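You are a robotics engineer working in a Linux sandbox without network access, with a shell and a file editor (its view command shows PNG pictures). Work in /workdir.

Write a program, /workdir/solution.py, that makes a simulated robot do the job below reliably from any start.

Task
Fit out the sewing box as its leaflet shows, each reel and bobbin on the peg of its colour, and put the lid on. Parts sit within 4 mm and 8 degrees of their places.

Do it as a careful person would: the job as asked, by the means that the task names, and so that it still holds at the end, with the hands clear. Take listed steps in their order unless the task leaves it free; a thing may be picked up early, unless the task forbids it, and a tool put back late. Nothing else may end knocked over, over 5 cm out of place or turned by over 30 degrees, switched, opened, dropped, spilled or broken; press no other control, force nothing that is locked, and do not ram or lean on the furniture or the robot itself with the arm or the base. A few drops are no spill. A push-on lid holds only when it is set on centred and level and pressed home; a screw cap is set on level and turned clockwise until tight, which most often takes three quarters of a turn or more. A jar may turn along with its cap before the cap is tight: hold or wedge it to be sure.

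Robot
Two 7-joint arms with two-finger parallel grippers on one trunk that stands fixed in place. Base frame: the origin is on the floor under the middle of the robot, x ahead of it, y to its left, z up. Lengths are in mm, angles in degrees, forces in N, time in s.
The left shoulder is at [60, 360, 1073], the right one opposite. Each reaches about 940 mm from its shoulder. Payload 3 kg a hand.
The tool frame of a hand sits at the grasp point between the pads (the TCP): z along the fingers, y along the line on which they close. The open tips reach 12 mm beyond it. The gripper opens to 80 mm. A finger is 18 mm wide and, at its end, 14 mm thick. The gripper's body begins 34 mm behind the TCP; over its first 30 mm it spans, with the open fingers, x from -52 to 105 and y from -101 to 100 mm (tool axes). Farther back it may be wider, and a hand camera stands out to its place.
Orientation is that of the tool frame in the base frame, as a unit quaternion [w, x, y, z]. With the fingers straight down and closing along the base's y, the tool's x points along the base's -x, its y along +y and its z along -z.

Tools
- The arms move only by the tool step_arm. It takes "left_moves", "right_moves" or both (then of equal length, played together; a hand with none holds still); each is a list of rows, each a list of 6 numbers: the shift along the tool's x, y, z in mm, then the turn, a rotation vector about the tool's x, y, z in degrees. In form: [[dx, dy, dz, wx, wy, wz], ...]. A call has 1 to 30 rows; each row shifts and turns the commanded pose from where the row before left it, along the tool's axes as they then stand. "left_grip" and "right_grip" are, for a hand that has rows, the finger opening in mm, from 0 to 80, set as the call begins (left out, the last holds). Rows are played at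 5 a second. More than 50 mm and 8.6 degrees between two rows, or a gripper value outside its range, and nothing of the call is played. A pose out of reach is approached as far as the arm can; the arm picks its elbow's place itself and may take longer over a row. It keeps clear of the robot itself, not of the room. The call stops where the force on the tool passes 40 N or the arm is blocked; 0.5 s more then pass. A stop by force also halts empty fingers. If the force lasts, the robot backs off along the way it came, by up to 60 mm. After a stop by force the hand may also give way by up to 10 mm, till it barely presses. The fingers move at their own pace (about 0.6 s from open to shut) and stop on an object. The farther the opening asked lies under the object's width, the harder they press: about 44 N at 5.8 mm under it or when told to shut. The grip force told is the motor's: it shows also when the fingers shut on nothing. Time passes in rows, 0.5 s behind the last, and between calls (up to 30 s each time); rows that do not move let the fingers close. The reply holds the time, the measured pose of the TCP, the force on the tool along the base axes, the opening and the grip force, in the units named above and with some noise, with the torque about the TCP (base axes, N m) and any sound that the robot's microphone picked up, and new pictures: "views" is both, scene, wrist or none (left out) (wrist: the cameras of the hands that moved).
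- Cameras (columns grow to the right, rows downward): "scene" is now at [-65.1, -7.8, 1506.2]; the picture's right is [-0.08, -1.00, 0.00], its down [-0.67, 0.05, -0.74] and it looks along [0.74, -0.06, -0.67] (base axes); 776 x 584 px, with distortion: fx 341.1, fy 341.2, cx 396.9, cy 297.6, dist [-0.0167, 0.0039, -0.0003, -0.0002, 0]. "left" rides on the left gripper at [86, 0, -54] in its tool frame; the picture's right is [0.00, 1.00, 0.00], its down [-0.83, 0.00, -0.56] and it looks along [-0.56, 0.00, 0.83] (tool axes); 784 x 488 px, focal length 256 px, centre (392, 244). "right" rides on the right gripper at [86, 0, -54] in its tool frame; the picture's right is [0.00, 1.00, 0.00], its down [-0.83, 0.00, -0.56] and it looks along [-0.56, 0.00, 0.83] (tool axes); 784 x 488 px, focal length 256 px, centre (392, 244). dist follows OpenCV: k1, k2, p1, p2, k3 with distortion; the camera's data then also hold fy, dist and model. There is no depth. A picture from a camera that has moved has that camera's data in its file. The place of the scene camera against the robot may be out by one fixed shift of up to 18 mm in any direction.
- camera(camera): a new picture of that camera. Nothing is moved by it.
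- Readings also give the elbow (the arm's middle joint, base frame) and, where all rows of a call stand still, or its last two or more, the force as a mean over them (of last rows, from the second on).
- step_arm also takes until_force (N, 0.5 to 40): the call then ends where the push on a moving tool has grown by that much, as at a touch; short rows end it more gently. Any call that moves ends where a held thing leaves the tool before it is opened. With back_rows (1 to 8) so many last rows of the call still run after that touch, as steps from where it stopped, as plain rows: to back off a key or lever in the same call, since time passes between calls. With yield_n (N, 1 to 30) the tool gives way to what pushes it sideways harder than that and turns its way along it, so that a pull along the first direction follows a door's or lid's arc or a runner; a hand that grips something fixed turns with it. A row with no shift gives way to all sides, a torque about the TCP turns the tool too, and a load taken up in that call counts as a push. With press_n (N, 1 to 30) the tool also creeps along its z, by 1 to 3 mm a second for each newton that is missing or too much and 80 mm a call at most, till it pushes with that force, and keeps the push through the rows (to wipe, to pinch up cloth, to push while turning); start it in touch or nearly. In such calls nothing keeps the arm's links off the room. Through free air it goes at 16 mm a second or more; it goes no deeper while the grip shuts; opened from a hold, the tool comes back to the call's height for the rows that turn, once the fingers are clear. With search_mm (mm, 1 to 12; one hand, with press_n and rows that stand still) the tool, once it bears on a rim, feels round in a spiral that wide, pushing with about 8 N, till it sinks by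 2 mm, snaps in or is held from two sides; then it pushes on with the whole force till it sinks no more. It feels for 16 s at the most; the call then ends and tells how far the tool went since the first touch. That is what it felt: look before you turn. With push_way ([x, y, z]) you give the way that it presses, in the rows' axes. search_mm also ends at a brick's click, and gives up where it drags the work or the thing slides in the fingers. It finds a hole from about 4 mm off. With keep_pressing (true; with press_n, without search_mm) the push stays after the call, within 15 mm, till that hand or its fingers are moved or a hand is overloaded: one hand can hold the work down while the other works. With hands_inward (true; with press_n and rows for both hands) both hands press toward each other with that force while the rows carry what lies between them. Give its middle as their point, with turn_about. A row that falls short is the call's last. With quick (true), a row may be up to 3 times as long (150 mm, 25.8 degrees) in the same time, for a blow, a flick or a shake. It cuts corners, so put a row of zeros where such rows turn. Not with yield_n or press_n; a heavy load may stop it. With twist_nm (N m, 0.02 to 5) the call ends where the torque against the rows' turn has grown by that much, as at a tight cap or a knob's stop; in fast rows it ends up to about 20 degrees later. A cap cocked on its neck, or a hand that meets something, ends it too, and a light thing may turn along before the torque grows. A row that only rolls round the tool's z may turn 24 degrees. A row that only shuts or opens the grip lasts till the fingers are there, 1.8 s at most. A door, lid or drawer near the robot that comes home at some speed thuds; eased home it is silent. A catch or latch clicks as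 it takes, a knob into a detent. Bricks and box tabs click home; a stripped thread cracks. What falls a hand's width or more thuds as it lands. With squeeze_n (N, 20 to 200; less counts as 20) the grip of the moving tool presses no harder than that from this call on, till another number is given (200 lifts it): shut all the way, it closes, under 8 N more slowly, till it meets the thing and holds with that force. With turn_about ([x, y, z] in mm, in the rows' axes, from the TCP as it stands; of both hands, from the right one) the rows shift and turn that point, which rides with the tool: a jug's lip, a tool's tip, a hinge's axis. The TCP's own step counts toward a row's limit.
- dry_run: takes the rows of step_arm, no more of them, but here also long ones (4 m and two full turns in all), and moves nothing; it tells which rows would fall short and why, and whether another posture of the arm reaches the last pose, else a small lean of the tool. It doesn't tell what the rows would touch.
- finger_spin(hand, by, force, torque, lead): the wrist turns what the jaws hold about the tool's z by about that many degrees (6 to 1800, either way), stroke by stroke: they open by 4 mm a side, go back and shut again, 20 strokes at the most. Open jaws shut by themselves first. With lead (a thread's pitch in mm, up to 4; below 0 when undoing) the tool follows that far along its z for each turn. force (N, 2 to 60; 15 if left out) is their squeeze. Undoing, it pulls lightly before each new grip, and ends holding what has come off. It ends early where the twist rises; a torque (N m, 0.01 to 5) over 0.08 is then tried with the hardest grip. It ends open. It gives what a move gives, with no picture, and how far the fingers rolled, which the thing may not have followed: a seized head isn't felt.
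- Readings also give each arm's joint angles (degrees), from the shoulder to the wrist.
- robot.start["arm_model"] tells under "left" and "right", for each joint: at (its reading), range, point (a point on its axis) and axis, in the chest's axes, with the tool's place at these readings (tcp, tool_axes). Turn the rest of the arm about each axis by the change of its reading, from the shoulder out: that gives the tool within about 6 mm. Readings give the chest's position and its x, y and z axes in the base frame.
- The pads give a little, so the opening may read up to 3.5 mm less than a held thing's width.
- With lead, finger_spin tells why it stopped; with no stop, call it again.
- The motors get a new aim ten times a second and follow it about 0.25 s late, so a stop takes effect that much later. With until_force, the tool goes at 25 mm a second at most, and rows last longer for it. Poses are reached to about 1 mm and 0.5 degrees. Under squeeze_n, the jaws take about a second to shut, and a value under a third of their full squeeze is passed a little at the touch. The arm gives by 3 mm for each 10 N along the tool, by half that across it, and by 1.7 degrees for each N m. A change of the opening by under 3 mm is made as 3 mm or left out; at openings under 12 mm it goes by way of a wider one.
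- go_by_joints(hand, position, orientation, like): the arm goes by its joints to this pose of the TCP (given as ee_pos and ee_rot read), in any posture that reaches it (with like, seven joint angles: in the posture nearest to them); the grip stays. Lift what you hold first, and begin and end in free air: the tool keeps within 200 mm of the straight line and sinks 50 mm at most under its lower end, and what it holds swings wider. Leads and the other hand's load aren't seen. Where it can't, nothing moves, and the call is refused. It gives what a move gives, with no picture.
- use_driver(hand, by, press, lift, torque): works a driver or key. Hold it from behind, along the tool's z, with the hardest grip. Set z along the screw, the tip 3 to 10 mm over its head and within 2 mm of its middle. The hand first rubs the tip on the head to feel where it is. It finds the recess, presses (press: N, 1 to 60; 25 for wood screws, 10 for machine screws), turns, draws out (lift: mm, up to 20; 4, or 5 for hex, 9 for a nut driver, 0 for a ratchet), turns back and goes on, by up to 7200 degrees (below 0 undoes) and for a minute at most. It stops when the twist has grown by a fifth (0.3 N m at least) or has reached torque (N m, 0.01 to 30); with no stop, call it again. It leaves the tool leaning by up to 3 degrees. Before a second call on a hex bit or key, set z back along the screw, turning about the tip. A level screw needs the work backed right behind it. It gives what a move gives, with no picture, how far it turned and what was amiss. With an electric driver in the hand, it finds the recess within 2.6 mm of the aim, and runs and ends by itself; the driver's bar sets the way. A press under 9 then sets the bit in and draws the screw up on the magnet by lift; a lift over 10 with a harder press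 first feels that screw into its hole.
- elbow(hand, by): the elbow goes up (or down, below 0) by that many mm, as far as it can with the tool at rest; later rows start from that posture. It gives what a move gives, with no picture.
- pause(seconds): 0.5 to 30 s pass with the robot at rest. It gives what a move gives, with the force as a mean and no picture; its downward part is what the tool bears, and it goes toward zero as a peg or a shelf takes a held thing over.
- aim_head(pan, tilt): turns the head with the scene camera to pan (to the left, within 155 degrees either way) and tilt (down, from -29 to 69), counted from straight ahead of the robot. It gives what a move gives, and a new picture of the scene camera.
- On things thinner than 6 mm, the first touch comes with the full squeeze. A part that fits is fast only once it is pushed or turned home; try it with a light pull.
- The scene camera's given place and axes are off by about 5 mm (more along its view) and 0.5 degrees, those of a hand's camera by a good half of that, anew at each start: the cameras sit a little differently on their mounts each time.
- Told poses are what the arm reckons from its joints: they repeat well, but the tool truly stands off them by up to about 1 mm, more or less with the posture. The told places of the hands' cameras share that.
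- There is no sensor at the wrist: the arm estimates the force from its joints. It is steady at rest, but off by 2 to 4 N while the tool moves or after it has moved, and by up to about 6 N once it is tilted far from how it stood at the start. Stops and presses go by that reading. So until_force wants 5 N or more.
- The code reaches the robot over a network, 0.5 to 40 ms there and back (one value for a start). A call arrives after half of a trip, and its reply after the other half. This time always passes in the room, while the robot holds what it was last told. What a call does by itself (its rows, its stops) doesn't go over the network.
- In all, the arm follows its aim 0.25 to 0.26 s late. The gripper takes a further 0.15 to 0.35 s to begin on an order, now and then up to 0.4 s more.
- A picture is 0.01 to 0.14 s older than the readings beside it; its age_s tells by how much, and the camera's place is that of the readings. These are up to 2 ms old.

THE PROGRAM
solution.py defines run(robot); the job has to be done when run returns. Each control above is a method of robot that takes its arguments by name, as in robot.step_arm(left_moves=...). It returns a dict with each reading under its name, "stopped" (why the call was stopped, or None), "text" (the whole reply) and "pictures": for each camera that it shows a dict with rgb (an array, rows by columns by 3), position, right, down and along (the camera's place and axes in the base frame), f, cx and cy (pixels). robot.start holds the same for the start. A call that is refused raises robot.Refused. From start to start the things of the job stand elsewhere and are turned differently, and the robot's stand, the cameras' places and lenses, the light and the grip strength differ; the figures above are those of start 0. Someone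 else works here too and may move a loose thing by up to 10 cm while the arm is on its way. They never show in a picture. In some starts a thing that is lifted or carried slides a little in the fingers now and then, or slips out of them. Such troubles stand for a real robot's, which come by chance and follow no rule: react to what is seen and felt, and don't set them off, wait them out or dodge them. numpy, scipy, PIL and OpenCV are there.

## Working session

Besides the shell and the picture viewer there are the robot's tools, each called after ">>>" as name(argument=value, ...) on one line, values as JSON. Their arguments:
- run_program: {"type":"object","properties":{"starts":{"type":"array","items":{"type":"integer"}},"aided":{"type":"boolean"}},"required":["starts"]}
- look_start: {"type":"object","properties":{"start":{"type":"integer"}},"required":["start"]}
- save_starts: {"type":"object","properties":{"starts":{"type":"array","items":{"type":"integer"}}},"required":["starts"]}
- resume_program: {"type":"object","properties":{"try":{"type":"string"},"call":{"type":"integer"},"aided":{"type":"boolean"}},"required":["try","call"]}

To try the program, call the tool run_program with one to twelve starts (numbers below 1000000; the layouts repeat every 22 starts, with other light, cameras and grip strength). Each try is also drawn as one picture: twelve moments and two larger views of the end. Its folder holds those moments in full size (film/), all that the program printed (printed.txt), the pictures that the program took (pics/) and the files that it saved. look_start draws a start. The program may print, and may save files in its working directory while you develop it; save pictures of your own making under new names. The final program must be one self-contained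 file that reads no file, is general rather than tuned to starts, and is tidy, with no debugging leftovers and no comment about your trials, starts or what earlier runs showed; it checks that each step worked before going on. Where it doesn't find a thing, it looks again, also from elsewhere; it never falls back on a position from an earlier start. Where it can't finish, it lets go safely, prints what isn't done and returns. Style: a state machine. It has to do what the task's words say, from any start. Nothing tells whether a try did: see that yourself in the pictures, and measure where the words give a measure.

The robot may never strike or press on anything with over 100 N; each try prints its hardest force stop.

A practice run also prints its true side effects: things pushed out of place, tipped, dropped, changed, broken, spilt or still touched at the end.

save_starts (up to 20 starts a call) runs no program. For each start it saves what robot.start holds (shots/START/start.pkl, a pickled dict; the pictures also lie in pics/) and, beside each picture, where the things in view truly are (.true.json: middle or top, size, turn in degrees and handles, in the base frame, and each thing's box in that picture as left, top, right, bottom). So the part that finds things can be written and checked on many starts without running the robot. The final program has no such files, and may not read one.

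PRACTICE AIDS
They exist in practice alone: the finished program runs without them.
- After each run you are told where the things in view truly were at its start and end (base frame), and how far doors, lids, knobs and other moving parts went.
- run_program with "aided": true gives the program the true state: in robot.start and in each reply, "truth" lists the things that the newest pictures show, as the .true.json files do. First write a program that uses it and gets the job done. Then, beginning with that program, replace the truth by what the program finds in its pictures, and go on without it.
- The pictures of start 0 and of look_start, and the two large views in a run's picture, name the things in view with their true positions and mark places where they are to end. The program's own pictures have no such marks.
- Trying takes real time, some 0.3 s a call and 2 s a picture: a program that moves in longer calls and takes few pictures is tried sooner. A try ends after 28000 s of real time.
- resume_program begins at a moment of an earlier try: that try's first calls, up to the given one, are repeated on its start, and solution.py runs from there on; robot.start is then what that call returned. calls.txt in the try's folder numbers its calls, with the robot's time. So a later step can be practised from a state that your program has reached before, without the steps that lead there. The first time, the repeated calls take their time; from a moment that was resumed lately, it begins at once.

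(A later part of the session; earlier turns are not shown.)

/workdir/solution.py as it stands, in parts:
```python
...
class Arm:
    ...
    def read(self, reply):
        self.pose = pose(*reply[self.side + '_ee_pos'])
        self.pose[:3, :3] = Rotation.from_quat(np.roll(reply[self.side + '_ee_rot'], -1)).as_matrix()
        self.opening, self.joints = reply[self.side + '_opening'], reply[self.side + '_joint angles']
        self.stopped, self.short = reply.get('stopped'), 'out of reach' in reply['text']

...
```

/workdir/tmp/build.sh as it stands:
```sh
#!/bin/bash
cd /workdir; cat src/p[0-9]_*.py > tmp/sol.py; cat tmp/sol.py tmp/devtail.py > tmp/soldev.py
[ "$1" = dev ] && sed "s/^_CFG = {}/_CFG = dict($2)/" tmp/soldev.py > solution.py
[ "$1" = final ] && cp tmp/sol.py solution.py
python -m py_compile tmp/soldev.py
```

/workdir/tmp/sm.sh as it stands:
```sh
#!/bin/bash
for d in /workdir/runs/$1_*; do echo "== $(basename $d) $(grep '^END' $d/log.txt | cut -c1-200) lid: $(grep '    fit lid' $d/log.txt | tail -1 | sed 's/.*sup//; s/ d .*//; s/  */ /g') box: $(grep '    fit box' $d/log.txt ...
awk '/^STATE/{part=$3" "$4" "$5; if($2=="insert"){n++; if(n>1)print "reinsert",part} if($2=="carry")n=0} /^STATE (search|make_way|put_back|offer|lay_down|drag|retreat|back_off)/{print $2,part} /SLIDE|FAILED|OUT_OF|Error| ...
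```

```bash
cd /workdir/tmp && n=$(grep -n "STATE approach first short" ../runs/030_start78/log.txt | head -1 | cut -d: -f1); sed -n "$n,\$p" ../runs/030_start78/log.txt | cut -c1-190 | head -130
```

```text
STATE approach first short divider
    plan left cost 1.7 fall 0.0 pick [-117.52   -0.  ] 494 place [0.52 0.  ] 695 hold [ 0.  0. 25.] open 15 lean 0>0>0 roll 0.00 0.00 to box
  #67 r 23 {'right_grip': 80.0} t150 [649.8, -430.4, 1019.4] F [1.5, 1.3, -1.1] o 80.2  
  #68 r 0 {'hand': 'right', 'position': [650.0, -430.0, 1020.0], 'orientation': [0.0, 0.0, 1.0, 0.0], 'like': [0.0, 15.0, 0.0, 120.0, 0.0, 55.0, 0.0]} t152 [650.0, -430.2, 1020.4] F [2.0, 2.
  #69 l 22 {'left_grip': 15.0} t156 [628.4, 293.9, 847.5] F [0.4, -1.8, -0.2] o 15.2  
  #70 l 1 {'views': 'wrist'} t157 [628.3, 293.9, 847.6] F [0.5, -1.7, -0.1] o 15.2  
    fit first short divider [70] sup 0.74 at [627.32 293.48 743.67] d [-1.62 -0.62  0.  ] [0.   0.   0.11]
  #71 l 4 {'until_force': 10} t161 [627.5, 293.5, 781.1] F [1.2, -1.5, -0.1] o 15.2  
  #72 l 1 {'views': 'wrist'} t161 [627.5, 293.4, 781.2] F [1.2, -1.5, 0.0] o 15.2  
    fit first short divider [70, 72] sup 0.77 at [627.48 293.41 743.86] d [ 0.15 -0.07  0.18] [0.  0.  0.1]
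  #73 l 2  t162 [627.5, 293.6, 778.7] F [0.6, -1.8, -0.9] o 15.2  
STATE descend first short divider
  #74 l 5 {'until_force': 8} t164 [628.0, 293.7, 769.0] F [1.5, -1.1, -0.7] o 15.2  
STATE grasp first short divider
  #75 l 6 {'squeeze_n': 200, 'left_grip': 0.0} t166 [628.0, 293.7, 769.0] F [1.3, -1.0, -0.6] o 4.2  
  #76 l 1 {'views': 'wrist'} t167 [628.0, 293.7, 769.0] F [1.4, -1.0, -0.7] o 4.2  
    fit first short divider [76] sup 0.97 at [627.81 293.3  743.86] d [0.03 0.05 0.  ] [0.  0.  0.2]
    fit first short divider [76] sup 0.96 at [627.78 293.32 744.83] d [-0.02  0.02  0.97] [0.07 0.13 0.01]
STATE carry first short divider
  #77 l 5  t168 [628.1, 294.0, 783.7] F [2.2, -1.8, -2.4] o 4.2  
  #78 l 3  t170 [628.0, 294.5, 803.9] F [1.3, -1.1, -0.7] o 4.2  
  #79 l 29  t176 [762.2, 28.1, 841.9] F [-0.5, -1.5, -1.6] o 4.2  
STATE align first short divider
  #80 l 2 {'until_force': 10} t177 [762.3, 27.6, 841.9] F [0.1, -2.1, -0.6] o 4.2  
  #81 l 1 {'views': 'wrist'} t177 [762.0, 26.9, 841.9] F [-0.2, -1.4, -0.9] o 4.2  
    fit box [81] sup 0.85 at [781.79 -10.8  741.93] d [-0.6   0.07  0.77] [0.   0.   0.05]
  #82 l 5 {'until_force': 10} t180 [761.2, 27.2, 809.8] F [0.2, -1.9, -0.7] o 4.2  
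  #83 l 1 {'views': 'wrist'} t180 [761.2, 27.2, 809.8] F [0.2, -2.1, -0.8] o 4.2  
    fit box [81, 83] sup 0.80 at [781.8  -10.84 741.63] d [ 0.01 -0.04  0.46] [0.   0.   0.01]
STATE insert first short divider
  #84 l 2 {'until_force': 10} t181 [762.9, 27.2, 805.2] F [0.3, -1.0, -0.6] o 4.2  
  #85 l 23 {'until_force': 8} t185 [761.5, 27.4, 796.4] F [2.7, -0.9, -0.3] o 4.2 STOP stopped in row 16 (left hand): the force on the tool changed 
  #86 l 6  t187 [760.7, 27.0, 810.0] F [1.3, -1.4, -2.2] o 4.2  
STATE align first short divider
  #87 l 5 {'until_force': 10} t189 [760.2, 27.5, 841.4] F [-0.3, -1.5, -0.3] o 4.2  
  #88 l 1 {'views': 'wrist'} t190 [760.3, 27.5, 841.3] F [-0.1, -1.6, -0.4] o 4.2  
    fit box [88] sup 0.84 at [781.38 -10.73 741.55] d [-0.42  0.1   0.39] [0.   0.   0.21]
  #89 l 5 {'until_force': 10} t192 [760.5, 27.3, 809.7] F [1.7, -1.7, -0.1] o 4.2  
  #90 l 1 {'views': 'wrist'} t192 [760.5, 27.3, 809.7] F [1.8, -1.6, -0.2] o 4.2  
    fit box [88, 90] sup 0.82 at [781.28 -10.74 741.51] d [-0.1  -0.01  0.33] [0.   0.   0.02]
STATE insert first short divider
  #91 l 2 {'until_force': 10} t194 [763.9, 27.0, 804.9] F [0.2, -1.9, -1.5] o 4.2  
  #92 l 23 {'until_force': 8} t197 [761.4, 27.7, 794.7] F [2.3, -2.6, -1.4] o 4.2 STOP stopped in row 16 (left hand): the force on the tool changed 
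  #93 l 6  t199 [760.6, 26.7, 810.9] F [0.5, -1.0, -1.3] o 4.2  
STATE align first short divider
  #94 l 5 {'until_force': 10} t201 [760.0, 26.8, 841.8] F [1.0, -1.2, -1.3] o 4.2  
  #95 l 1 {'views': 'wrist'} t202 [760.0, 26.8, 841.8] F [1.0, -1.1, -1.3] o 4.2  
    fit box [95] sup 0.79 at [780.27 -10.63 741.7 ] d [-1.01  0.11  0.51] [0.   0.   0.25]
  #96 l 5 {'until_force': 10} t204 [759.3, 26.9, 809.8] F [2.6, -1.4, -1.1] o 4.2  
  #97 l 1 {'views': 'wrist'} t204 [759.3, 26.8, 809.9] F [2.5, -1.3, -1.1] o 4.2  
    fit box [95, 97] sup 0.82 at [780.27 -10.65 741.58] d [ 0.01 -0.02  0.36] [0.   0.   0.01]
STATE insert first short divider
  #98 l 2 {'until_force': 10} t206 [760.1, 26.7, 805.1] F [1.1, -0.2, 1.9] o 4.2  
  #99 l 23 {'until_force': 8} t209 [758.0, 26.7, 797.0] F [1.1, 0.3, -0.5] o 4.2 STOP stopped in row 16 (left hand): the force on the tool changed 
  #100 l 6  t211 [757.5, 26.6, 809.2] F [2.3, 0.3, -1.0] o 4.2  
STATE align first short divider
  #101 l 5 {'until_force': 10} t213 [759.1, 27.3, 841.7] F [0.7, -0.5, -1.6] o 4.2  
  #102 l 1 {'views': 'wrist'} t214 [759.1, 27.3, 841.6] F [0.6, -0.6, -1.5] o 4.2  
    fit box [102] sup 0.80 at [780.78 -10.54 741.8 ] d [0.5  0.11 0.55] [0. 0. 0.]
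  #103 l 5 {'until_force': 10} t216 [759.8, 27.5, 810.5] F [0.3, -2.2, -1.7] o 4.2  
  #104 l 1 {'views': 'wrist'} t217 [759.9, 27.5, 810.6] F [0.3, -2.2, -1.4] o 4.2  
    fit box [102, 104] sup 0.77 at [780.71 -10.46 741.81] d [-0.07  0.08  0.43] [0.   0.   0.04]
STATE insert first short divider
  #105 l 2 {'until_force': 10} t218 [761.4, 28.4, 804.6] F [0.4, -1.9, -0.4] o 4.2  
  #106 l 23 {'until_force': 8} t221 [760.1, 28.0, 796.2] F [3.5, -1.2, 1.4] o 4.2 STOP stopped in row 15 (left hand): the force on the tool changed 
  #107 l 6  t223 [759.1, 28.2, 809.9] F [0.5, -1.0, -1.0] o 4.2  
STATE align first short divider
  #108 l 5 {'until_force': 10} t225 [759.5, 27.8, 841.7] F [1.3, -0.8, 0.1] o 4.2  
  #109 l 1 {'views': 'wrist'} t226 [759.5, 27.8, 841.5] F [1.4, -0.8, 0.1] o 4.2  
    fit box [109] sup 0.80 at [780.22 -10.3  741.7 ] d [-0.49  0.16  0.2 ] [0.   0.   0.08]
  #110 l 5 {'until_force': 10} t228 [758.4, 27.5, 809.8] F [1.4, -1.7, -0.1] o 4.2  
  #111 l 1 {'views': 'wrist'} t229 [758.5, 27.5, 810.0] F [1.5, -1.8, -0.2] o 4.2  
    fit box [109, 111] sup 0.77 at [780.12 -10.23 741.63] d [-0.1   0.07  0.1 ] [0.   0.   0.07]
STATE insert first short divider
  #112 l 2 {'until_force': 10} t230 [760.7, 26.6, 805.0] F [1.9, -2.9, -0.7] o 4.2  
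  #113 l 23 {'until_force': 8} t233 [758.3, 26.1, 797.6] F [0.0, -0.7, 0.1] o 4.2 STOP stopped in row 14 (left hand): the force on the tool changed 
  #114 l 6  t235 [758.4, 26.2, 809.5] F [0.8, -2.0, -0.7] o 4.2  
STATE put_back first short divider
STATE carry first short divider
  #115 l 5  t236 [758.6, 26.4, 824.0] F [0.6, -1.5, 0.2] o 4.2  
  #116 l 2  t237 [758.6, 26.3, 827.7] F [0.8, -1.5, 1.0] o 4.2  
  #117 l 29  t244 [626.4, 293.2, 817.5] F [0.3, -1.7, 0.4] o 4.2  
STATE align first short divider
  #118 l 2 {'until_force': 10} t244 [627.2, 293.1, 817.4] F [0.3, -2.4, 1.1] o 4.2  
  #119 l 1 {'views': 'wrist'} t245 [627.3, 293.1, 817.5] F [0.6, -2.4, 1.0] o 4.2  
  #120 l 5 {'until_force': 10} t248 [627.4, 293.7, 784.7] F [1.3, -1.2, 0.4] o 4.2  
  #121 l 1 {'views': 'wrist'} t249 [627.4, 293.8, 784.7] F [1.2, -1.0, 0.4] o 4.2  
STATE insert first short divider
  #122 l 2 {'until_force': 10} t250 [627.5, 293.4, 779.9] F [0.6, -1.2, -0.9] o 4.2  
  #123 l 10 {'until_force': 8} t253 [627.7, 293.9, 770.9] F [-0.4, 0.2, 2.6] o 4.2  
  #124 l 2 {'until_force': 8} t254 [627.8, 293.9, 770.7] F [-0.3, 0.2, 2.5] o 4.2  
STATE release first short divider
  #125 l 6 {'left_grip': 15.0} t256 [627.8, 293.8, 770.7] F [0.6, -0.4, -1.5] o 15.2  
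  #126 l 8  t258 [627.9, 293.7, 799.4] F [0.3, 0.9, -0.9] o 15.2  
  #127 l 3 {'left_grip': 80.0} t260 [627.4, 293.0, 843.6] F [1.3, -1.5, 0.4] o 80.2  
STATE check first short divider
  #128 l 1 {'views': 'wrist'} t260 [627.4, 292.9, 843.5] F [1.3, -1.5, 0.1] o 80.2  
    fit first short divider [128] sup 0.73 at [627.27 293.09 743.86] d [-0.53 -0.21  0.  ] [-0.   -0.   -0.24]
STATE choose first short divider
STATE approach first short divider
    plan left cost 2.0 fall 0.0 pick [ 62.65 -10.  ] 506 place [-178.73  -10.  ] 664 hold [ 0.  0. 25.] open 15 lean 0>0>0 roll 0.00 0.00 to box
  #129 l 30 {'left_grip': 15.0} t267 [627.6, 292.2, 845.9] F [-0.8, 0.3, -1.5] o 14.4  
  #130 l 7 {'left_grip': 15.0} t269 [627.2, 292.9, 846.4] F [0.8, -1.4, 0.1] o 14.4  
  #131 l 1 {'views': 'wrist'} t270 [627.3, 292.9, 846.4] F [0.7, -1.3, -0.1] o 14.4  
    fit first short divider [131] sup 0.76 at [628.11 294.75 743.86] d [0.84 1.66 0.  ] [ 0.   -0.   -0.21]
  #132 l 4 {'until_force': 10} t273 [628.5, 294.7, 781.1] F [2.2, -0.9, -0.8] o 14.4  
  #133 l 1 {'views': 'wrist'} t274 [628.5, 294.7, 781.2] F [2.1, -0.8, -1.0] o 14.4  
    fit first short divider [131, 133] sup 0.93 at [628.24 294.43 744.42] d [ 0.13 -0.32  0.57] [-0.   -0.    0.08]
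  #134 l 2  t275 [628.6, 294.7, 779.0] F [1.9, -0.1, -1.3] o 14.4  
STATE descend first short divider
  #135 l 5 {'until_force': 8} t276 [628.6, 294.8, 768.9] F [0.5, -0.5, 0.1] o 14.4  
STATE grasp first short divider
  #136 l 6 {'squeeze_n': 200, 'left_grip': 0.0} t278 [628.6, 294.8, 768.9] F [0.4, -0.5, 0.1] o 4.6  
  #137 l 1 {'views': 'wrist'} t279 [628.6, 294.8, 768.9] F [0.7, -0.7, 0.2] o 4.6  
    fit first short divider [137] sup 0.97 at [628.35 294.31 744.42] d [-0.03 -0.05 -0.  ] [ 0.   -0.   -0.08]
    fit first short divider [137] sup 0.97 at [628.22 294.03 745.1 ] d [-0.12 -0.28  0.68] [-0.42  0.17 -0.02]
STATE carry first short divider
  #138 l 5  t281 [628.8, 294.4, 783.7] F [-0.1, 0.2, -0.9] o 4.6  
  #139 l 3  t282 [628.1, 294.5, 805.0] F [0.6, 0.2, 0.2] o 4.6  
  #140 l 30  t288 [715.9, 116.1, 827.7] F [1.2, -1.5, 0.8] o 4.6  
  #141 l 16  t292 [759.3, 27.7, 841.2] F [-0.2, -0.3, -1.8] o 4.6  
STATE align first short divider
  #142 l 2 {'until_force': 10} t293 [759.3, 27.7, 841.2] F [0.7, -0.1, -0.6] o 4.6  
  #143 l 1 {'views': 'wrist'} t294 [759.2, 27.7, 841.2] F [0.9, 0.1, -0.4] o 4.6  
    fit box [143] sup 0.77 at [780.4  -10.06 741.44] d [ 0.29  0.18 -0.11] [ 0.    0.   -0.09]
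  #144 l 5 {'until_force': 10} t296 [758.8, 27.5, 809.4] F [0.4, -1.0, 0.1] o 4.6  
  #145 l 1 {'views': 'wrist'} t296 [758.8, 27.6, 809.4] F [0.5, -1.0, 0.2] o 4.6  
    fit box [143, 145] sup 0.73 at [780.3  -10.13 741.31] d [-0.11 -0.08 -0.22] [ 0.  0. -0.]
STATE insert first short divider
  #146 l 2 {'until_force': 10} t298 [761.7, 27.5, 803.4] F [-1.1, -0.6, 1.0] o 4.6  
```

```bash
cd /workdir/tmp && ./build.sh dev && python -c "import ast;ast.parse(open('/workdir/solution.py').read());print('ok')" && rm -rf src_v9 && cp -r ../src src_v9 && df -h /workdir | tail -1
```

```text
ok
/dev/vda        252G   14G   68G  17% /
```

>>> run_program(starts=[77,81,82,83], aided=true)

```text
start 77: the program ran to its end; ended at 937 s after 474 calls; force stops 0; side effects: none; picture: runs/031_start77/film.png
truly, at the start (base frame, mm): long divider middle [682.0, 267.0, 755.0], turned -103.0 degrees; short divider middle [615.0, 282.0, 755.0], turned -103.0 degrees; short divider middle [648.0, 275.0, 755.0], turned -103.0 degrees; peg rack middle [638.0, 22.0, 773.0], turned -83.0 degrees; cotton reel middle [703.0, -290.0, 758.0], turned 110.0 degrees; plastic bobbin middle [594.0, -259.0, 746.0], turned 105.0 degrees; cotton reel middle [659.0, -146.0, 758.0], turned 92.0 degrees; plastic bobbin middle [729.0, -430.0, 746.0], turned 79.0 degrees; cotton reel middle [718.0, -384.0, 758.0], turned 117.0 degrees; plastic bobbin middle [613.0, -214.0, 746.0], turned 124.0 degrees; cotton reel middle [583.0, -171.0, 758.0], turned 93.0 degrees; plastic bobbin middle [706.0, -338.0, 746.0], turned 54.0 degrees; brass thimble middle [689.0, -228.0, 751.0], turned 66.0 degrees; needle case middle [806.0, -372.0, 768.0], turned 57.0 degrees; felt pincushion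 middle [869.0, -321.0, 758.0], turned -78.0 degrees; round tape measure middle [797.0, -207.0, 750.0], turned -98.0 degrees
truly, at the end (base frame, mm): long divider middle [776.0, -10.0, 759.0], turned -90.0 degrees; short divider middle [744.0, -48.0, 759.0], turned 0.0 degrees; short divider middle [743.0, 28.0, 759.0], turned 0.0 degrees; peg rack middle [808.0, -9.0, 781.0], turned -90.0 degrees; cotton reel middle [808.0, 55.0, 780.0], turned 99.0 degrees; plastic bobbin middle [808.0, 55.0, 804.0], turned 106.0 degrees; cotton reel middle [809.0, 23.0, 780.0], turned 65.0 degrees; plastic bobbin middle [808.0, 23.0, 804.0], turned -171.0 degrees; cotton reel middle [809.0, -41.0, 780.0], turned 138.0 degrees; plastic bobbin middle [808.0, -41.0, 804.0], turned 124.0 degrees; cotton reel middle [809.0, -73.0, 780.0], turned 94.0 degrees; plastic bobbin middle [809.0, -73.0, 804.0], turned 74.0 degrees; brass thimble middle [807.0, 86.0, 787.0], turned 26.0 degrees; needle case middle [809.0, -105.0, 780.0], turned 118.0 degrees; felt pincushion middle [737.0, 67.0, 766.0], turned -57.0 degrees; round tape measure middle [736.0, -9.0, 758.0], turned -89.0 degrees

start 81: the program ran to its end; ended at 1140 s after 621 calls; force stops 0; side effects: none; picture: runs/031_start81/film.png
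truly, at the start (base frame, mm): long divider middle [656.0, 188.0, 755.0], turned -82.0 degrees; short divider middle [588.0, 179.0, 755.0], turned -82.0 degrees; short divider middle [622.0, 184.0, 755.0], turned -82.0 degrees; peg rack middle [647.0, -136.0, 773.0], turned -62.0 degrees; cotton reel middle [591.0, -292.0, 758.0], turned 78.0 degrees; plastic bobbin middle [693.0, -422.0, 746.0], turned 109.0 degrees; cotton reel middle [700.0, -286.0, 758.0], turned 99.0 degrees; plastic bobbin middle [632.0, -458.0, 746.0], turned 95.0 degrees; cotton reel middle [690.0, -469.0, 758.0], turned 79.0 degrees; plastic bobbin middle [645.0, -342.0, 746.0], turned 123.0 degrees; cotton reel middle [690.0, -372.0, 758.0], turned 90.0 degrees; plastic bobbin middle [747.0, -410.0, 746.0], turned 87.0 degrees; brass thimble middle [854.0, -342.0, 751.0], turned 83.0 degrees; needle case middle [785.0, -419.0, 768.0], turned 74.0 degrees; felt pincushion middle [864.0, -401.0, 758.0], turned -75.0 degrees; round tape measure middle [778.0, -294.0, 750.0], turned -62.0 degrees
truly, at the end (base frame, mm): long divider middle [779.0, -109.0, 759.0], turned -90.0 degrees; short divider middle [746.0, -148.0, 759.0], turned 1.0 degrees; short divider middle [746.0, -71.0, 759.0], turned 0.0 degrees; peg rack middle [811.0, -108.0, 781.0], turned -90.0 degrees; cotton reel middle [811.0, -44.0, 780.0], turned 87.0 degrees; plastic bobbin middle [810.0, -44.0, 804.0], turned 109.0 degrees; cotton reel middle [811.0, -76.0, 780.0], turned 119.0 degrees; plastic bobbin middle [811.0, -76.0, 804.0], turned -159.0 degrees; cotton reel middle [811.0, -140.0, 780.0], turned 96.0 degrees; plastic bobbin middle [811.0, -140.0, 804.0], turned 133.0 degrees; cotton reel middle [812.0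, -172.0, 780.0], turned 120.0 degrees; plastic bobbin middle [811.0, -172.0, 804.0], turned 99.0 degrees; brass thimble middle [810.0, -12.0, 787.0], turned 83.0 degrees; needle case middle [811.0, -204.0, 780.0], turned 104.0 degrees; felt pincushion middle [738.0, -30.0, 766.0], turned -145.0 degrees; round tape measure middle [738.0, -109.0, 758.0], turned -88.0 degrees

start 82: the program ran to its end; ended at 1096 s after 550 calls; force stops 0; side effects: none; picture: runs/031_start82/film.png
truly, at the start (base frame, mm): long divider middle [667.0, 286.0, 755.0], turned -80.0 degrees; short divider middle [600.0, 274.0, 755.0], turned -80.0 degrees; short divider middle [634.0, 280.0, 755.0], turned -80.0 degrees; peg rack middle [612.0, -6.0, 773.0], turned -98.0 degrees; cotton reel middle [735.0, -290.0, 758.0], turned 75.0 degrees; plastic bobbin middle [641.0, -256.0, 746.0], turned 111.0 degrees; cotton reel middle [679.0, -85.0, 758.0], turned 112.0 degrees; plastic bobbin middle [631.0, -345.0, 746.0], turned 77.0 degrees; cotton reel middle [716.0, -368.0, 758.0], turned 60.0 degrees; plastic bobbin middle [739.0, -168.0, 746.0], turned 101.0 degrees; cotton reel middle [683.0, -213.0, 758.0], turned 103.0 degrees; plastic bobbin middle [764.0, -336.0, 746.0], turned 107.0 degrees; brass thimble middle [696.0, -162.0, 751.0], turned 126.0 degrees; needle case middle [836.0, -285.0, 768.0], turned 73.0 degrees; felt pincushion middle [852.0, -344.0, 758.0], turned -95.0 degrees; round tape measure middle [812.0, -221.0, 750.0], turned -81.0 degrees
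truly, at the end (base frame, mm): long divider middle [779.0, -9.0, 759.0], turned -89.0 degrees; short divider middle [747.0, -48.0, 759.0], turned 1.0 degrees; short divider middle [746.0, 29.0, 759.0], turned 1.0 degrees; peg rack middle [811.0, -9.0, 781.0], turned -89.0 degrees; cotton reel middle [811.0, 55.0, 780.0], turned 75.0 degrees; plastic bobbin middle [810.0, 55.0, 804.0], turned -177.0 degrees; cotton reel middle [811.0, 23.0, 780.0], turned 49.0 degrees; plastic bobbin middle [811.0, 23.0, 804.0], turned -13.0 degrees; cotton reel middle [812.0, -41.0, 780.0], turned 81.0 degrees; plastic bobbin middle [812.0, -41.0, 804.0], turned 41.0 degrees; cotton reel middle [811.0, -72.0, 780.0], turned 113.0 degrees; plastic bobbin middle [812.0, -73.0, 804.0], turned 117.0 degrees; brass thimble middle [810.0, 86.0, 787.0], turned 117.0 degrees; needle case middle [812.0, -105.0, 780.0], turned 93.0 degrees; felt pincushion middle [738.0, 69.0, 766.0], turned -75.0 degrees; round tape measure middle [739.0, -9.0, 758.0], turned -88.0 degrees

start 83: the program ran to its end; ended at 875 s after 462 calls; force stops 0; side effects: none; picture: runs/031_start83/film.png
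truly, at the start (base frame, mm): long divider middle [702.0, 255.0, 755.0], turned -73.0 degrees; short divider middle [636.0, 235.0, 755.0], turned -73.0 degrees; short divider middle [669.0, 245.0, 755.0], turned -73.0 degrees; peg rack middle [646.0, -40.0, 773.0], turned -104.0 degrees; cotton reel middle [702.0, -282.0, 758.0], turned 98.0 degrees; plastic bobbin middle [590.0, -222.0, 746.0], turned 109.0 degrees; cotton reel middle [749.0, -160.0, 758.0], turned 90.0 degrees; plastic bobbin middle [764.0, -423.0, 746.0], turned 60.0 degrees; cotton reel middle [585.0, -277.0, 758.0], turned 58.0 degrees; plastic bobbin middle [630.0, -212.0, 746.0], turned 78.0 degrees; cotton reel middle [720.0, -208.0, 758.0], turned 99.0 degrees; plastic bobbin middle [640.0, -354.0, 746.0], turned 68.0 degrees; brass thimble middle [681.0, -200.0, 751.0], turned 98.0 degrees; needle case middle [726.0, -327.0, 768.0], turned 93.0 degrees; felt pincushion middle [873.0, -319.0, 758.0], turned -131.0 degrees; round tape measure middle [786.0, -225.0, 750.0], turned -91.0 degrees
truly, at the end (base frame, mm): long divider middle [780.0, -10.0, 759.0], turned -91.0 degrees; short divider middle [747.0, -48.0, 759.0], turned 0.0 degrees; short divider middle [748.0, 29.0, 759.0], turned 0.0 degrees; peg rack middle [812.0, -12.0, 781.0], turned -91.0 degrees; cotton reel middle [813.0, 52.0, 780.0], turned 159.0 degrees; plastic bobbin middle [813.0, 52.0, 804.0], turned 89.0 degrees; cotton reel middle [813.0, 21.0, 780.0], turned 89.0 degrees; plastic bobbin middle [813.0, 20.0, 804.0], turned -172.0 degrees; cotton reel middle [812.0, -43.0, 780.0], turned 66.0 degrees; plastic bobbin middle [812.0, -44.0, 804.0], turned 77.0 degrees; cotton reel middle [812.0, -75.0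, 780.0], turned 128.0 degrees; plastic bobbin middle [811.0, -75.0, 804.0], turned 86.0 degrees; brass thimble middle [813.0, 83.0, 787.0], turned 58.0 degrees; needle case middle [811.0, -108.0, 780.0], turned 112.0 degrees; felt pincushion middle [742.0, 67.0, 766.0], turned -121.0 degrees; round tape measure middle [741.0, -10.0, 758.0], turned -92.0 degrees
```

```bash
cd /workdir/tmp && ./sm.sh 031
```

```text
== 031_start77 END 18 {'yellow reel': 2} lid:  0.90 at [763.51 -10.16 771.22] box:  0.45 at [762.85 -10.38 740.27]
back_off yellow reel ;search_again yellow reel ;
== 031_start81 END 18 {'draw': 2, 'red reel': 4, 'yellow bobbin': 2, 'blue bobbin': 3} lid:  0.87 at [ 766.06 -107.93 770.96] box:  0.52 at [ 766.21 -107.94 740.23]
long divider SLIDE [0.03 0.63 0.12 1.46 -0.01 -0.14] 0.91 > 0.98;reinsert long divider ;long divider SLIDE [-0.02 0.75 -0.82 1.04 0. -0.05] 0.98 > 0.93;reinsert long divider ;search_again long divider ;back_off red reel ;search_again red reel ;red reel #167 r 15 t330 [743.8, -147.0, 836.1]  stopped in row 8 (right hand);back_off red reel ;search_again red reel ;make_way red reel ;red reel SLIDE [-1.23 0.02 0.43 0.03 1.04 0.] 0.73 > 0.77;search_again red reel ;reinsert green reel ;reinsert green reel ;reinsert blue reel ;reinsert blue reel ;yellow bobbin #350 r 23 t652 [659.5, -399.6, 786.9]  stopped in row 4 (right hand);back_off yellow bobbin ;search_again yellow bobbin ;blue bobbin #411 r 15 t754 [760.0, -367.3, 824.9]  stopped in row 3 (right hand);back_off blue bobbin ;search_again blue bobbin ;make_way blue bobbin ;search_again blue bobbin ;
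== 031_start82 END 18 {'draw': 2, 'yellow reel': 3, 'lid': 2} lid:  0.94 at [765.72 -8.67 770.49] box:  0.32 at [757.17 -9.63 740.38]
yellow reel #158 l 4 t325 [677.4, -83.8, 824.3]  stopped in row 4 (left hand);back_off yellow reel ;search_again yellow reel ;make_way yellow reel ;search_again yellow reel ;tape measure SLIDE [-0.02 -0.1 -0.87 0.13 0.12 0.] 0.80 > 0.90;lid #507 l 6 t974 [797.5, 271.7, 900.5]  stopped in row 6 (left hand);back_off lid ;search_again lid ;
== 031_start83 END 18 {'draw': 2} lid:  0.85 at [765.78 -10.48 770.73] box:  0.67 at [765.89 -10.13 739.68]
```

View /workdir/runs/031_start81/film.png

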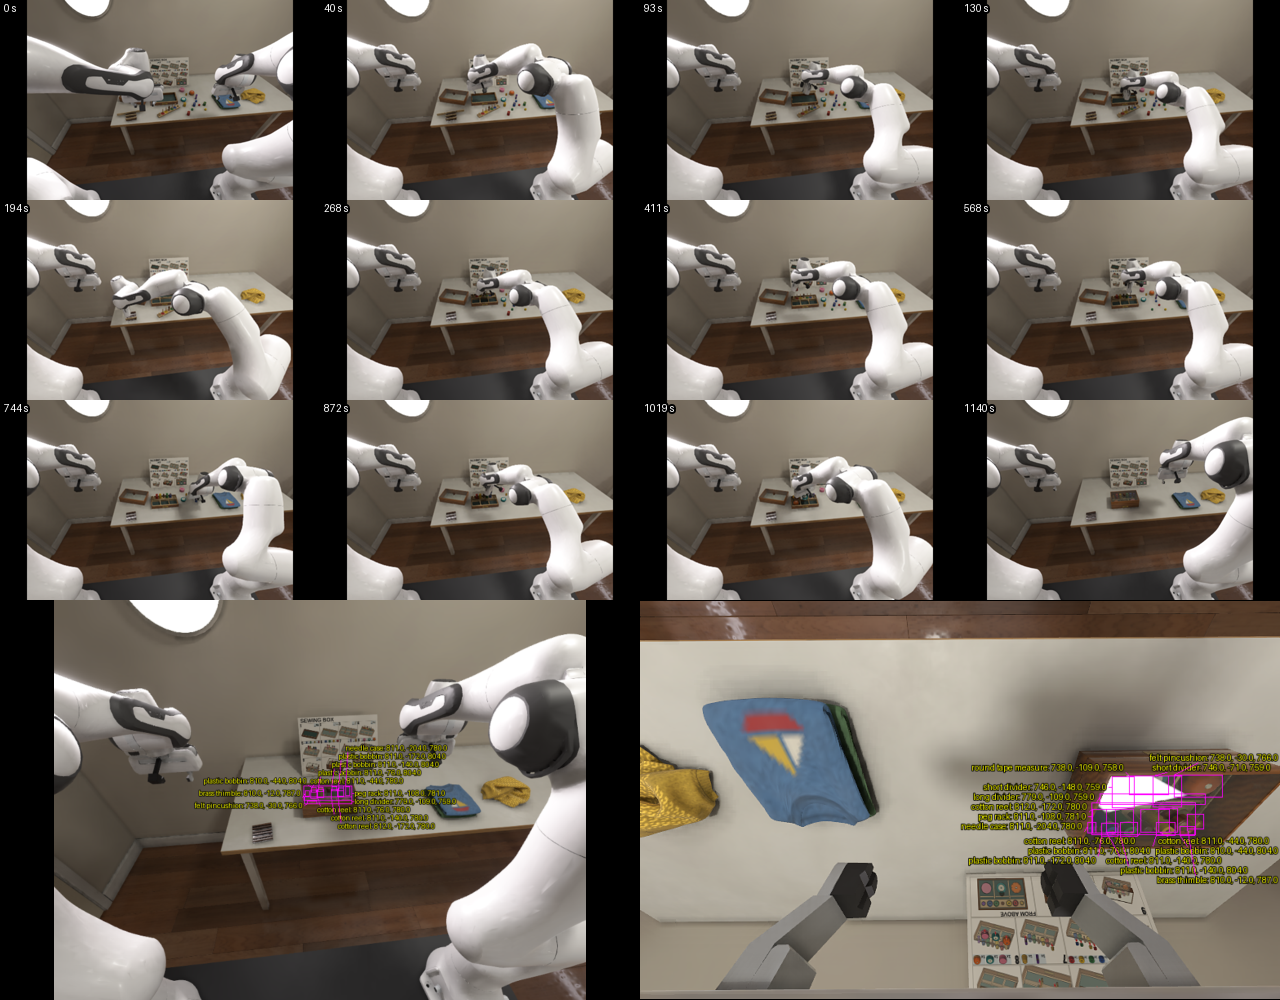

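>>> run_program(starts=[84,85,86,87], aided=true)

```text
start 84: the program ran to its end; ended at 903 s after 485 calls; force stops 0; side effects: none; picture: runs/032_start84/film.png
truly, at the start (base frame, mm): long divider middle [695.0, 240.0, 755.0], turned -74.0 degrees; short divider middle [630.0, 222.0, 755.0], turned -74.0 degrees; short divider middle [663.0, 231.0, 755.0], turned -74.0 degrees; peg rack middle [647.0, -39.0, 773.0], turned -88.0 degrees; cotton reel middle [718.0, -294.0, 758.0], turned 77.0 degrees; plastic bobbin middle [581.0, -246.0, 746.0], turned 85.0 degrees; cotton reel middle [678.0, -181.0, 758.0], turned 87.0 degrees; plastic bobbin middle [726.0, -434.0, 746.0], turned 76.0 degrees; cotton reel middle [678.0, -399.0, 758.0], turned 101.0 degrees; plastic bobbin middle [634.0, -237.0, 746.0], turned 63.0 degrees; cotton reel middle [769.0, -164.0, 758.0], turned 100.0 degrees; plastic bobbin middle [673.0, -283.0, 746.0], turned 73.0 degrees; brass thimble middle [788.0, -307.0, 751.0], turned 94.0 degrees; needle case middle [717.0, -353.0, 768.0], turned 111.0 degrees; felt pincushion middle [862.0, -332.0, 758.0], turned -126.0 degrees; round tape measure middle [778.0, -226.0, 750.0], turned -104.0 degrees
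truly, at the end (base frame, mm): long divider middle [777.0, -10.0, 759.0], turned -91.0 degrees; short divider middle [744.0, -48.0, 759.0], turned 0.0 degrees; short divider middle [745.0, 29.0, 759.0], turned 0.0 degrees; peg rack middle [809.0, -10.0, 781.0], turned -91.0 degrees; cotton reel middle [810.0, 55.0, 780.0], turned 24.0 degrees; plastic bobbin middle [810.0, 54.0, 804.0], turned 115.0 degrees; cotton reel middle [810.0, 22.0, 780.0], turned 97.0 degrees; plastic bobbin middle [810.0, 22.0, 804.0], turned -165.0 degrees; cotton reel middle [810.0, -42.0, 780.0], turned 131.0 degrees; plastic bobbin middle [809.0, -42.0, 804.0], turned 72.0 degrees; cotton reel middle [809.0, -73.0, 780.0], turned 108.0 degrees; plastic bobbin middle [809.0, -74.0, 804.0], turned 101.0 degrees; brass thimble middle [811.0, 86.0, 787.0], turned 82.0 degrees; needle case middle [809.0, -106.0, 780.0], turned 131.0 degrees; felt pincushion middle [739.0, 67.0, 766.0], turned -97.0 degrees; round tape measure middle [737.0, -10.0, 758.0], turned -92.0 degrees

start 85: the program ran to its end; ended at 856 s after 451 calls; force stops 0; side effects: none; picture: runs/032_start85/film.png
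truly, at the start (base frame, mm): long divider middle [657.0, 281.0, 755.0], turned -56.0 degrees; short divider middle [601.0, 243.0, 755.0], turned -56.0 degrees; short divider middle [629.0, 262.0, 755.0], turned -56.0 degrees; peg rack middle [632.0, 4.0, 773.0], turned -76.0 degrees; cotton reel middle [717.0, -289.0, 758.0], turned 87.0 degrees; plastic bobbin middle [584.0, -250.0, 746.0], turned 69.0 degrees; cotton reel middle [632.0, -146.0, 758.0], turned 97.0 degrees; plastic bobbin middle [582.0, -311.0, 746.0], turned 63.0 degrees; cotton reel middle [801.0, -386.0, 758.0], turned 129.0 degrees; plastic bobbin middle [586.0, -202.0, 746.0], turned 101.0 degrees; cotton reel middle [680.0, -203.0, 758.0], turned 62.0 degrees; plastic bobbin middle [633.0, -352.0, 746.0], turned 125.0 degrees; brass thimble middle [791.0, -304.0, 751.0], turned 105.0 degrees; needle case middle [731.0, -232.0, 768.0], turned 75.0 degrees; felt pincushion middle [878.0, -309.0, 758.0], turned -126.0 degrees; round tape measure middle [793.0, -216.0, 750.0], turned -54.0 degrees
truly, at the end (base frame, mm): long divider middle [774.0, -10.0, 759.0], turned -90.0 degrees; short divider middle [741.0, -48.0, 759.0], turned 0.0 degrees; short divider middle [741.0, 29.0, 759.0], turned 0.0 degrees; peg rack middle [806.0, -9.0, 781.0], turned -90.0 degrees; cotton reel middle [807.0, 55.0, 780.0], turned 86.0 degrees; plastic bobbin middle [806.0, 55.0, 804.0], turned 79.0 degrees; cotton reel middle [806.0, 22.0, 780.0], turned 107.0 degrees; plastic bobbin middle [807.0, 23.0, 804.0], turned -7.0 degrees; cotton reel middle [807.0, -41.0, 780.0], turned 148.0 degrees; plastic bobbin middle [806.0, -42.0, 804.0], turned 100.0 degrees; cotton reel middle [806.0, -73.0,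 780.0], turned 82.0 degrees; plastic bobbin middle [806.0, -73.0, 804.0], turned 134.0 degrees; brass thimble middle [807.0, 87.0, 787.0], turned 115.0 degrees; needle case middle [806.0, -106.0, 780.0], turned 84.0 degrees; felt pincushion middle [734.0, 68.0, 766.0], turned -136.0 degrees; round tape measure middle [734.0, -10.0, 758.0], turned -90.0 degrees

start 86: the program ran to its end; ended at 1040 s after 551 calls; force stops 0; side effects: none; picture: runs/032_start86/film.png
truly, at the start (base frame, mm): long divider middle [664.0, 274.0, 755.0], turned -66.0 degrees; short divider middle [602.0, 246.0, 755.0], turned -66.0 degrees; short divider middle [633.0, 260.0, 755.0], turned -66.0 degrees; peg rack middle [686.0, -3.0, 773.0], turned -86.0 degrees; cotton reel middle [683.0, -286.0, 758.0], turned 74.0 degrees; plastic bobbin middle [694.0, -148.0, 746.0], turned 94.0 degrees; cotton reel middle [674.0, -192.0, 758.0], turned 100.0 degrees; plastic bobbin middle [586.0, -257.0, 746.0], turned 114.0 degrees; cotton reel middle [729.0, -357.0, 758.0], turned 113.0 degrees; plastic bobbin middle [582.0, -84.0, 746.0], turned 100.0 degrees; cotton reel middle [730.0, -302.0, 758.0], turned 71.0 degrees; plastic bobbin middle [639.0, -232.0, 746.0], turned 85.0 degrees; brass thimble middle [775.0, -256.0, 751.0], turned 74.0 degrees; needle case middle [681.0, -237.0, 768.0], turned 71.0 degrees; felt pincushion middle [910.0, -302.0, 758.0], turned -101.0 degrees; round tape measure middle [779.0, -194.0, 750.0], turned -89.0 degrees
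truly, at the end (base frame, mm): long divider middle [778.0, -5.0, 759.0], turned -90.0 degrees; short divider middle [745.0, -43.0, 759.0], turned 0.0 degrees; short divider middle [745.0, 34.0, 759.0], turned 0.0 degrees; peg rack middle [809.0, -6.0, 781.0], turned -90.0 degrees; cotton reel middle [811.0, 58.0, 780.0], turned 86.0 degrees; plastic bobbin middle [810.0, 58.0, 804.0], turned 150.0 degrees; cotton reel middle [810.0, 26.0, 780.0], turned 101.0 degrees; plastic bobbin middle [810.0, 26.0, 804.0], turned 116.0 degrees; cotton reel middle [810.0, -38.0, 780.0], turned 123.0 degrees; plastic bobbin middle [809.0, -38.0, 804.0], turned 89.0 degrees; cotton reel middle [809.0, -70.0, 780.0], turned 90.0 degrees; plastic bobbin middle [809.0, -69.0, 804.0], turned 115.0 degrees; brass thimble middle [810.0, 90.0, 787.0], turned 98.0 degrees; needle case middle [809.0, -102.0, 780.0], turned 80.0 degrees; felt pincushion middle [740.0, 73.0, 766.0], turned -130.0 degrees; round tape measure middle [737.0, -5.0, 758.0], turned -89.0 degrees

start 87: the program ran to its end; ended at 971 s after 522 calls; force stops 0; side effects: none; picture: runs/032_start87/film.png
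truly, at the start (base frame, mm): long divider middle [671.0, 252.0, 755.0], turned -104.0 degrees; short divider middle [605.0, 268.0, 755.0], turned -104.0 degrees; short divider middle [638.0, 260.0, 755.0], turned -104.0 degrees; peg rack middle [626.0, -26.0, 773.0], turned -73.0 degrees; cotton reel middle [830.0, -329.0, 758.0], turned 56.0 degrees; plastic bobbin middle [722.0, -171.0, 746.0], turned 76.0 degrees; cotton reel middle [668.0, -188.0, 758.0], turned 90.0 degrees; plastic bobbin middle [664.0, -260.0, 746.0], turned 87.0 degrees; cotton reel middle [686.0, -381.0, 758.0], turned 55.0 degrees; plastic bobbin middle [616.0, -205.0, 746.0], turned 76.0 degrees; cotton reel middle [734.0, -218.0, 758.0], turned 119.0 degrees; plastic bobbin middle [593.0, -276.0, 746.0], turned 116.0 degrees; brass thimble middle [720.0, -275.0, 751.0], turned 74.0 degrees; needle case middle [769.0, -331.0, 768.0], turned 86.0 degrees; felt pincushion middle [947.0, -320.0, 758.0], turned -93.0 degrees; round tape measure middle [805.0, -216.0, 750.0], turned -108.0 degrees
truly, at the end (base frame, mm): long divider middle [776.0, -8.0, 759.0], turned -90.0 degrees; short divider middle [744.0, -47.0, 759.0], turned 0.0 degrees; short divider middle [743.0, 30.0, 759.0], turned 1.0 degrees; peg rack middle [808.0, -7.0, 781.0], turned -90.0 degrees; cotton reel middle [808.0, 57.0, 780.0], turned 66.0 degrees; plastic bobbin middle [808.0, 57.0, 804.0], turned 56.0 degrees; cotton reel middle [808.0, 24.0, 780.0], turned 90.0 degrees; plastic bobbin middle [808.0, 25.0, 804.0], turned 87.0 degrees; cotton reel middle [809.0, -39.0, 780.0], turned 74.0 degrees; plastic bobbin middle [809.0, -39.0, 804.0], turned 86.0 degrees; cotton reel middle [809.0, -70.0, 780.0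], turned 129.0 degrees; plastic bobbin middle [809.0, -71.0, 804.0], turned 140.0 degrees; brass thimble middle [808.0, 90.0, 787.0], turned 88.0 degrees; needle case middle [809.0, -103.0, 780.0], turned 106.0 degrees; felt pincushion middle [734.0, 69.0, 766.0], turned -122.0 degrees; round tape measure middle [737.0, -8.0, 758.0], turned -92.0 degrees
```

```bash
cd /workdir/tmp && ./sm.sh 032
```

```text
== 032_start84 END 18 {'rack': 2, 'blue bobbin': 2} lid:  0.85 at [763.66 -9.33 770.83] box:  0.35 at [763.04 -16.01 741.02]
back_off rack ;search_again rack ;search_again red reel ;blue bobbin #314 r 15 t600 [724.9, -202.2, 808.4]  stopped in row 6 (right hand);back_off blue bobbin ;search_again blue bobbin ;
== 032_start85 END 18 {} lid:  0.91 at [760.76 -9.96 770.91] box:  0.49 at [760.47 -9.46 739.82]
button tin SLIDE [0.22 0.01 1.14 0.02 -0.85 -0.] 0.91 > 0.90;
== 032_start86 END 18 {'draw': 2, 'red bobbin': 2, 'thimble': 2} lid:  0.93 at [764.76 -5.78 771.47] box:  0.50 at [764.17 -5.27 740.37]
reinsert long divider ;reinsert long divider ;reinsert long divider ;reinsert long divider ;reinsert green reel ;reinsert green reel ;back_off red bobbin ;search_again red bobbin ;make_way thimble ;pincushion SLIDE [1.02 0.16 -0.97 0.13 -1.61 -0.] 0.57 > 0.60;
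== 032_start87 END 18 {'rack': 2, 'thimble': 2} lid:  0.90 at [762.28 -7.86 770.72] box:  0.45 at [762.4 -7.95 739.51]
rack #111 r 6 t233 [627.4, -24.5, 860.6]  stopped in row 5 (right hand);back_off rack ;search_again rack ;rack SLIDE [0.01 -0.18 -2.74 -0.02 0.32 -1.75] 0.71 > 0.78;reinsert green reel ;reinsert green reel ;reinsert blue reel ;reinsert blue reel ;blue bobbin SLIDE [-0.15 0.06 -2.11 0.01 0.5 -0.] 0.49 > 0.79;make_way thimble ;
```

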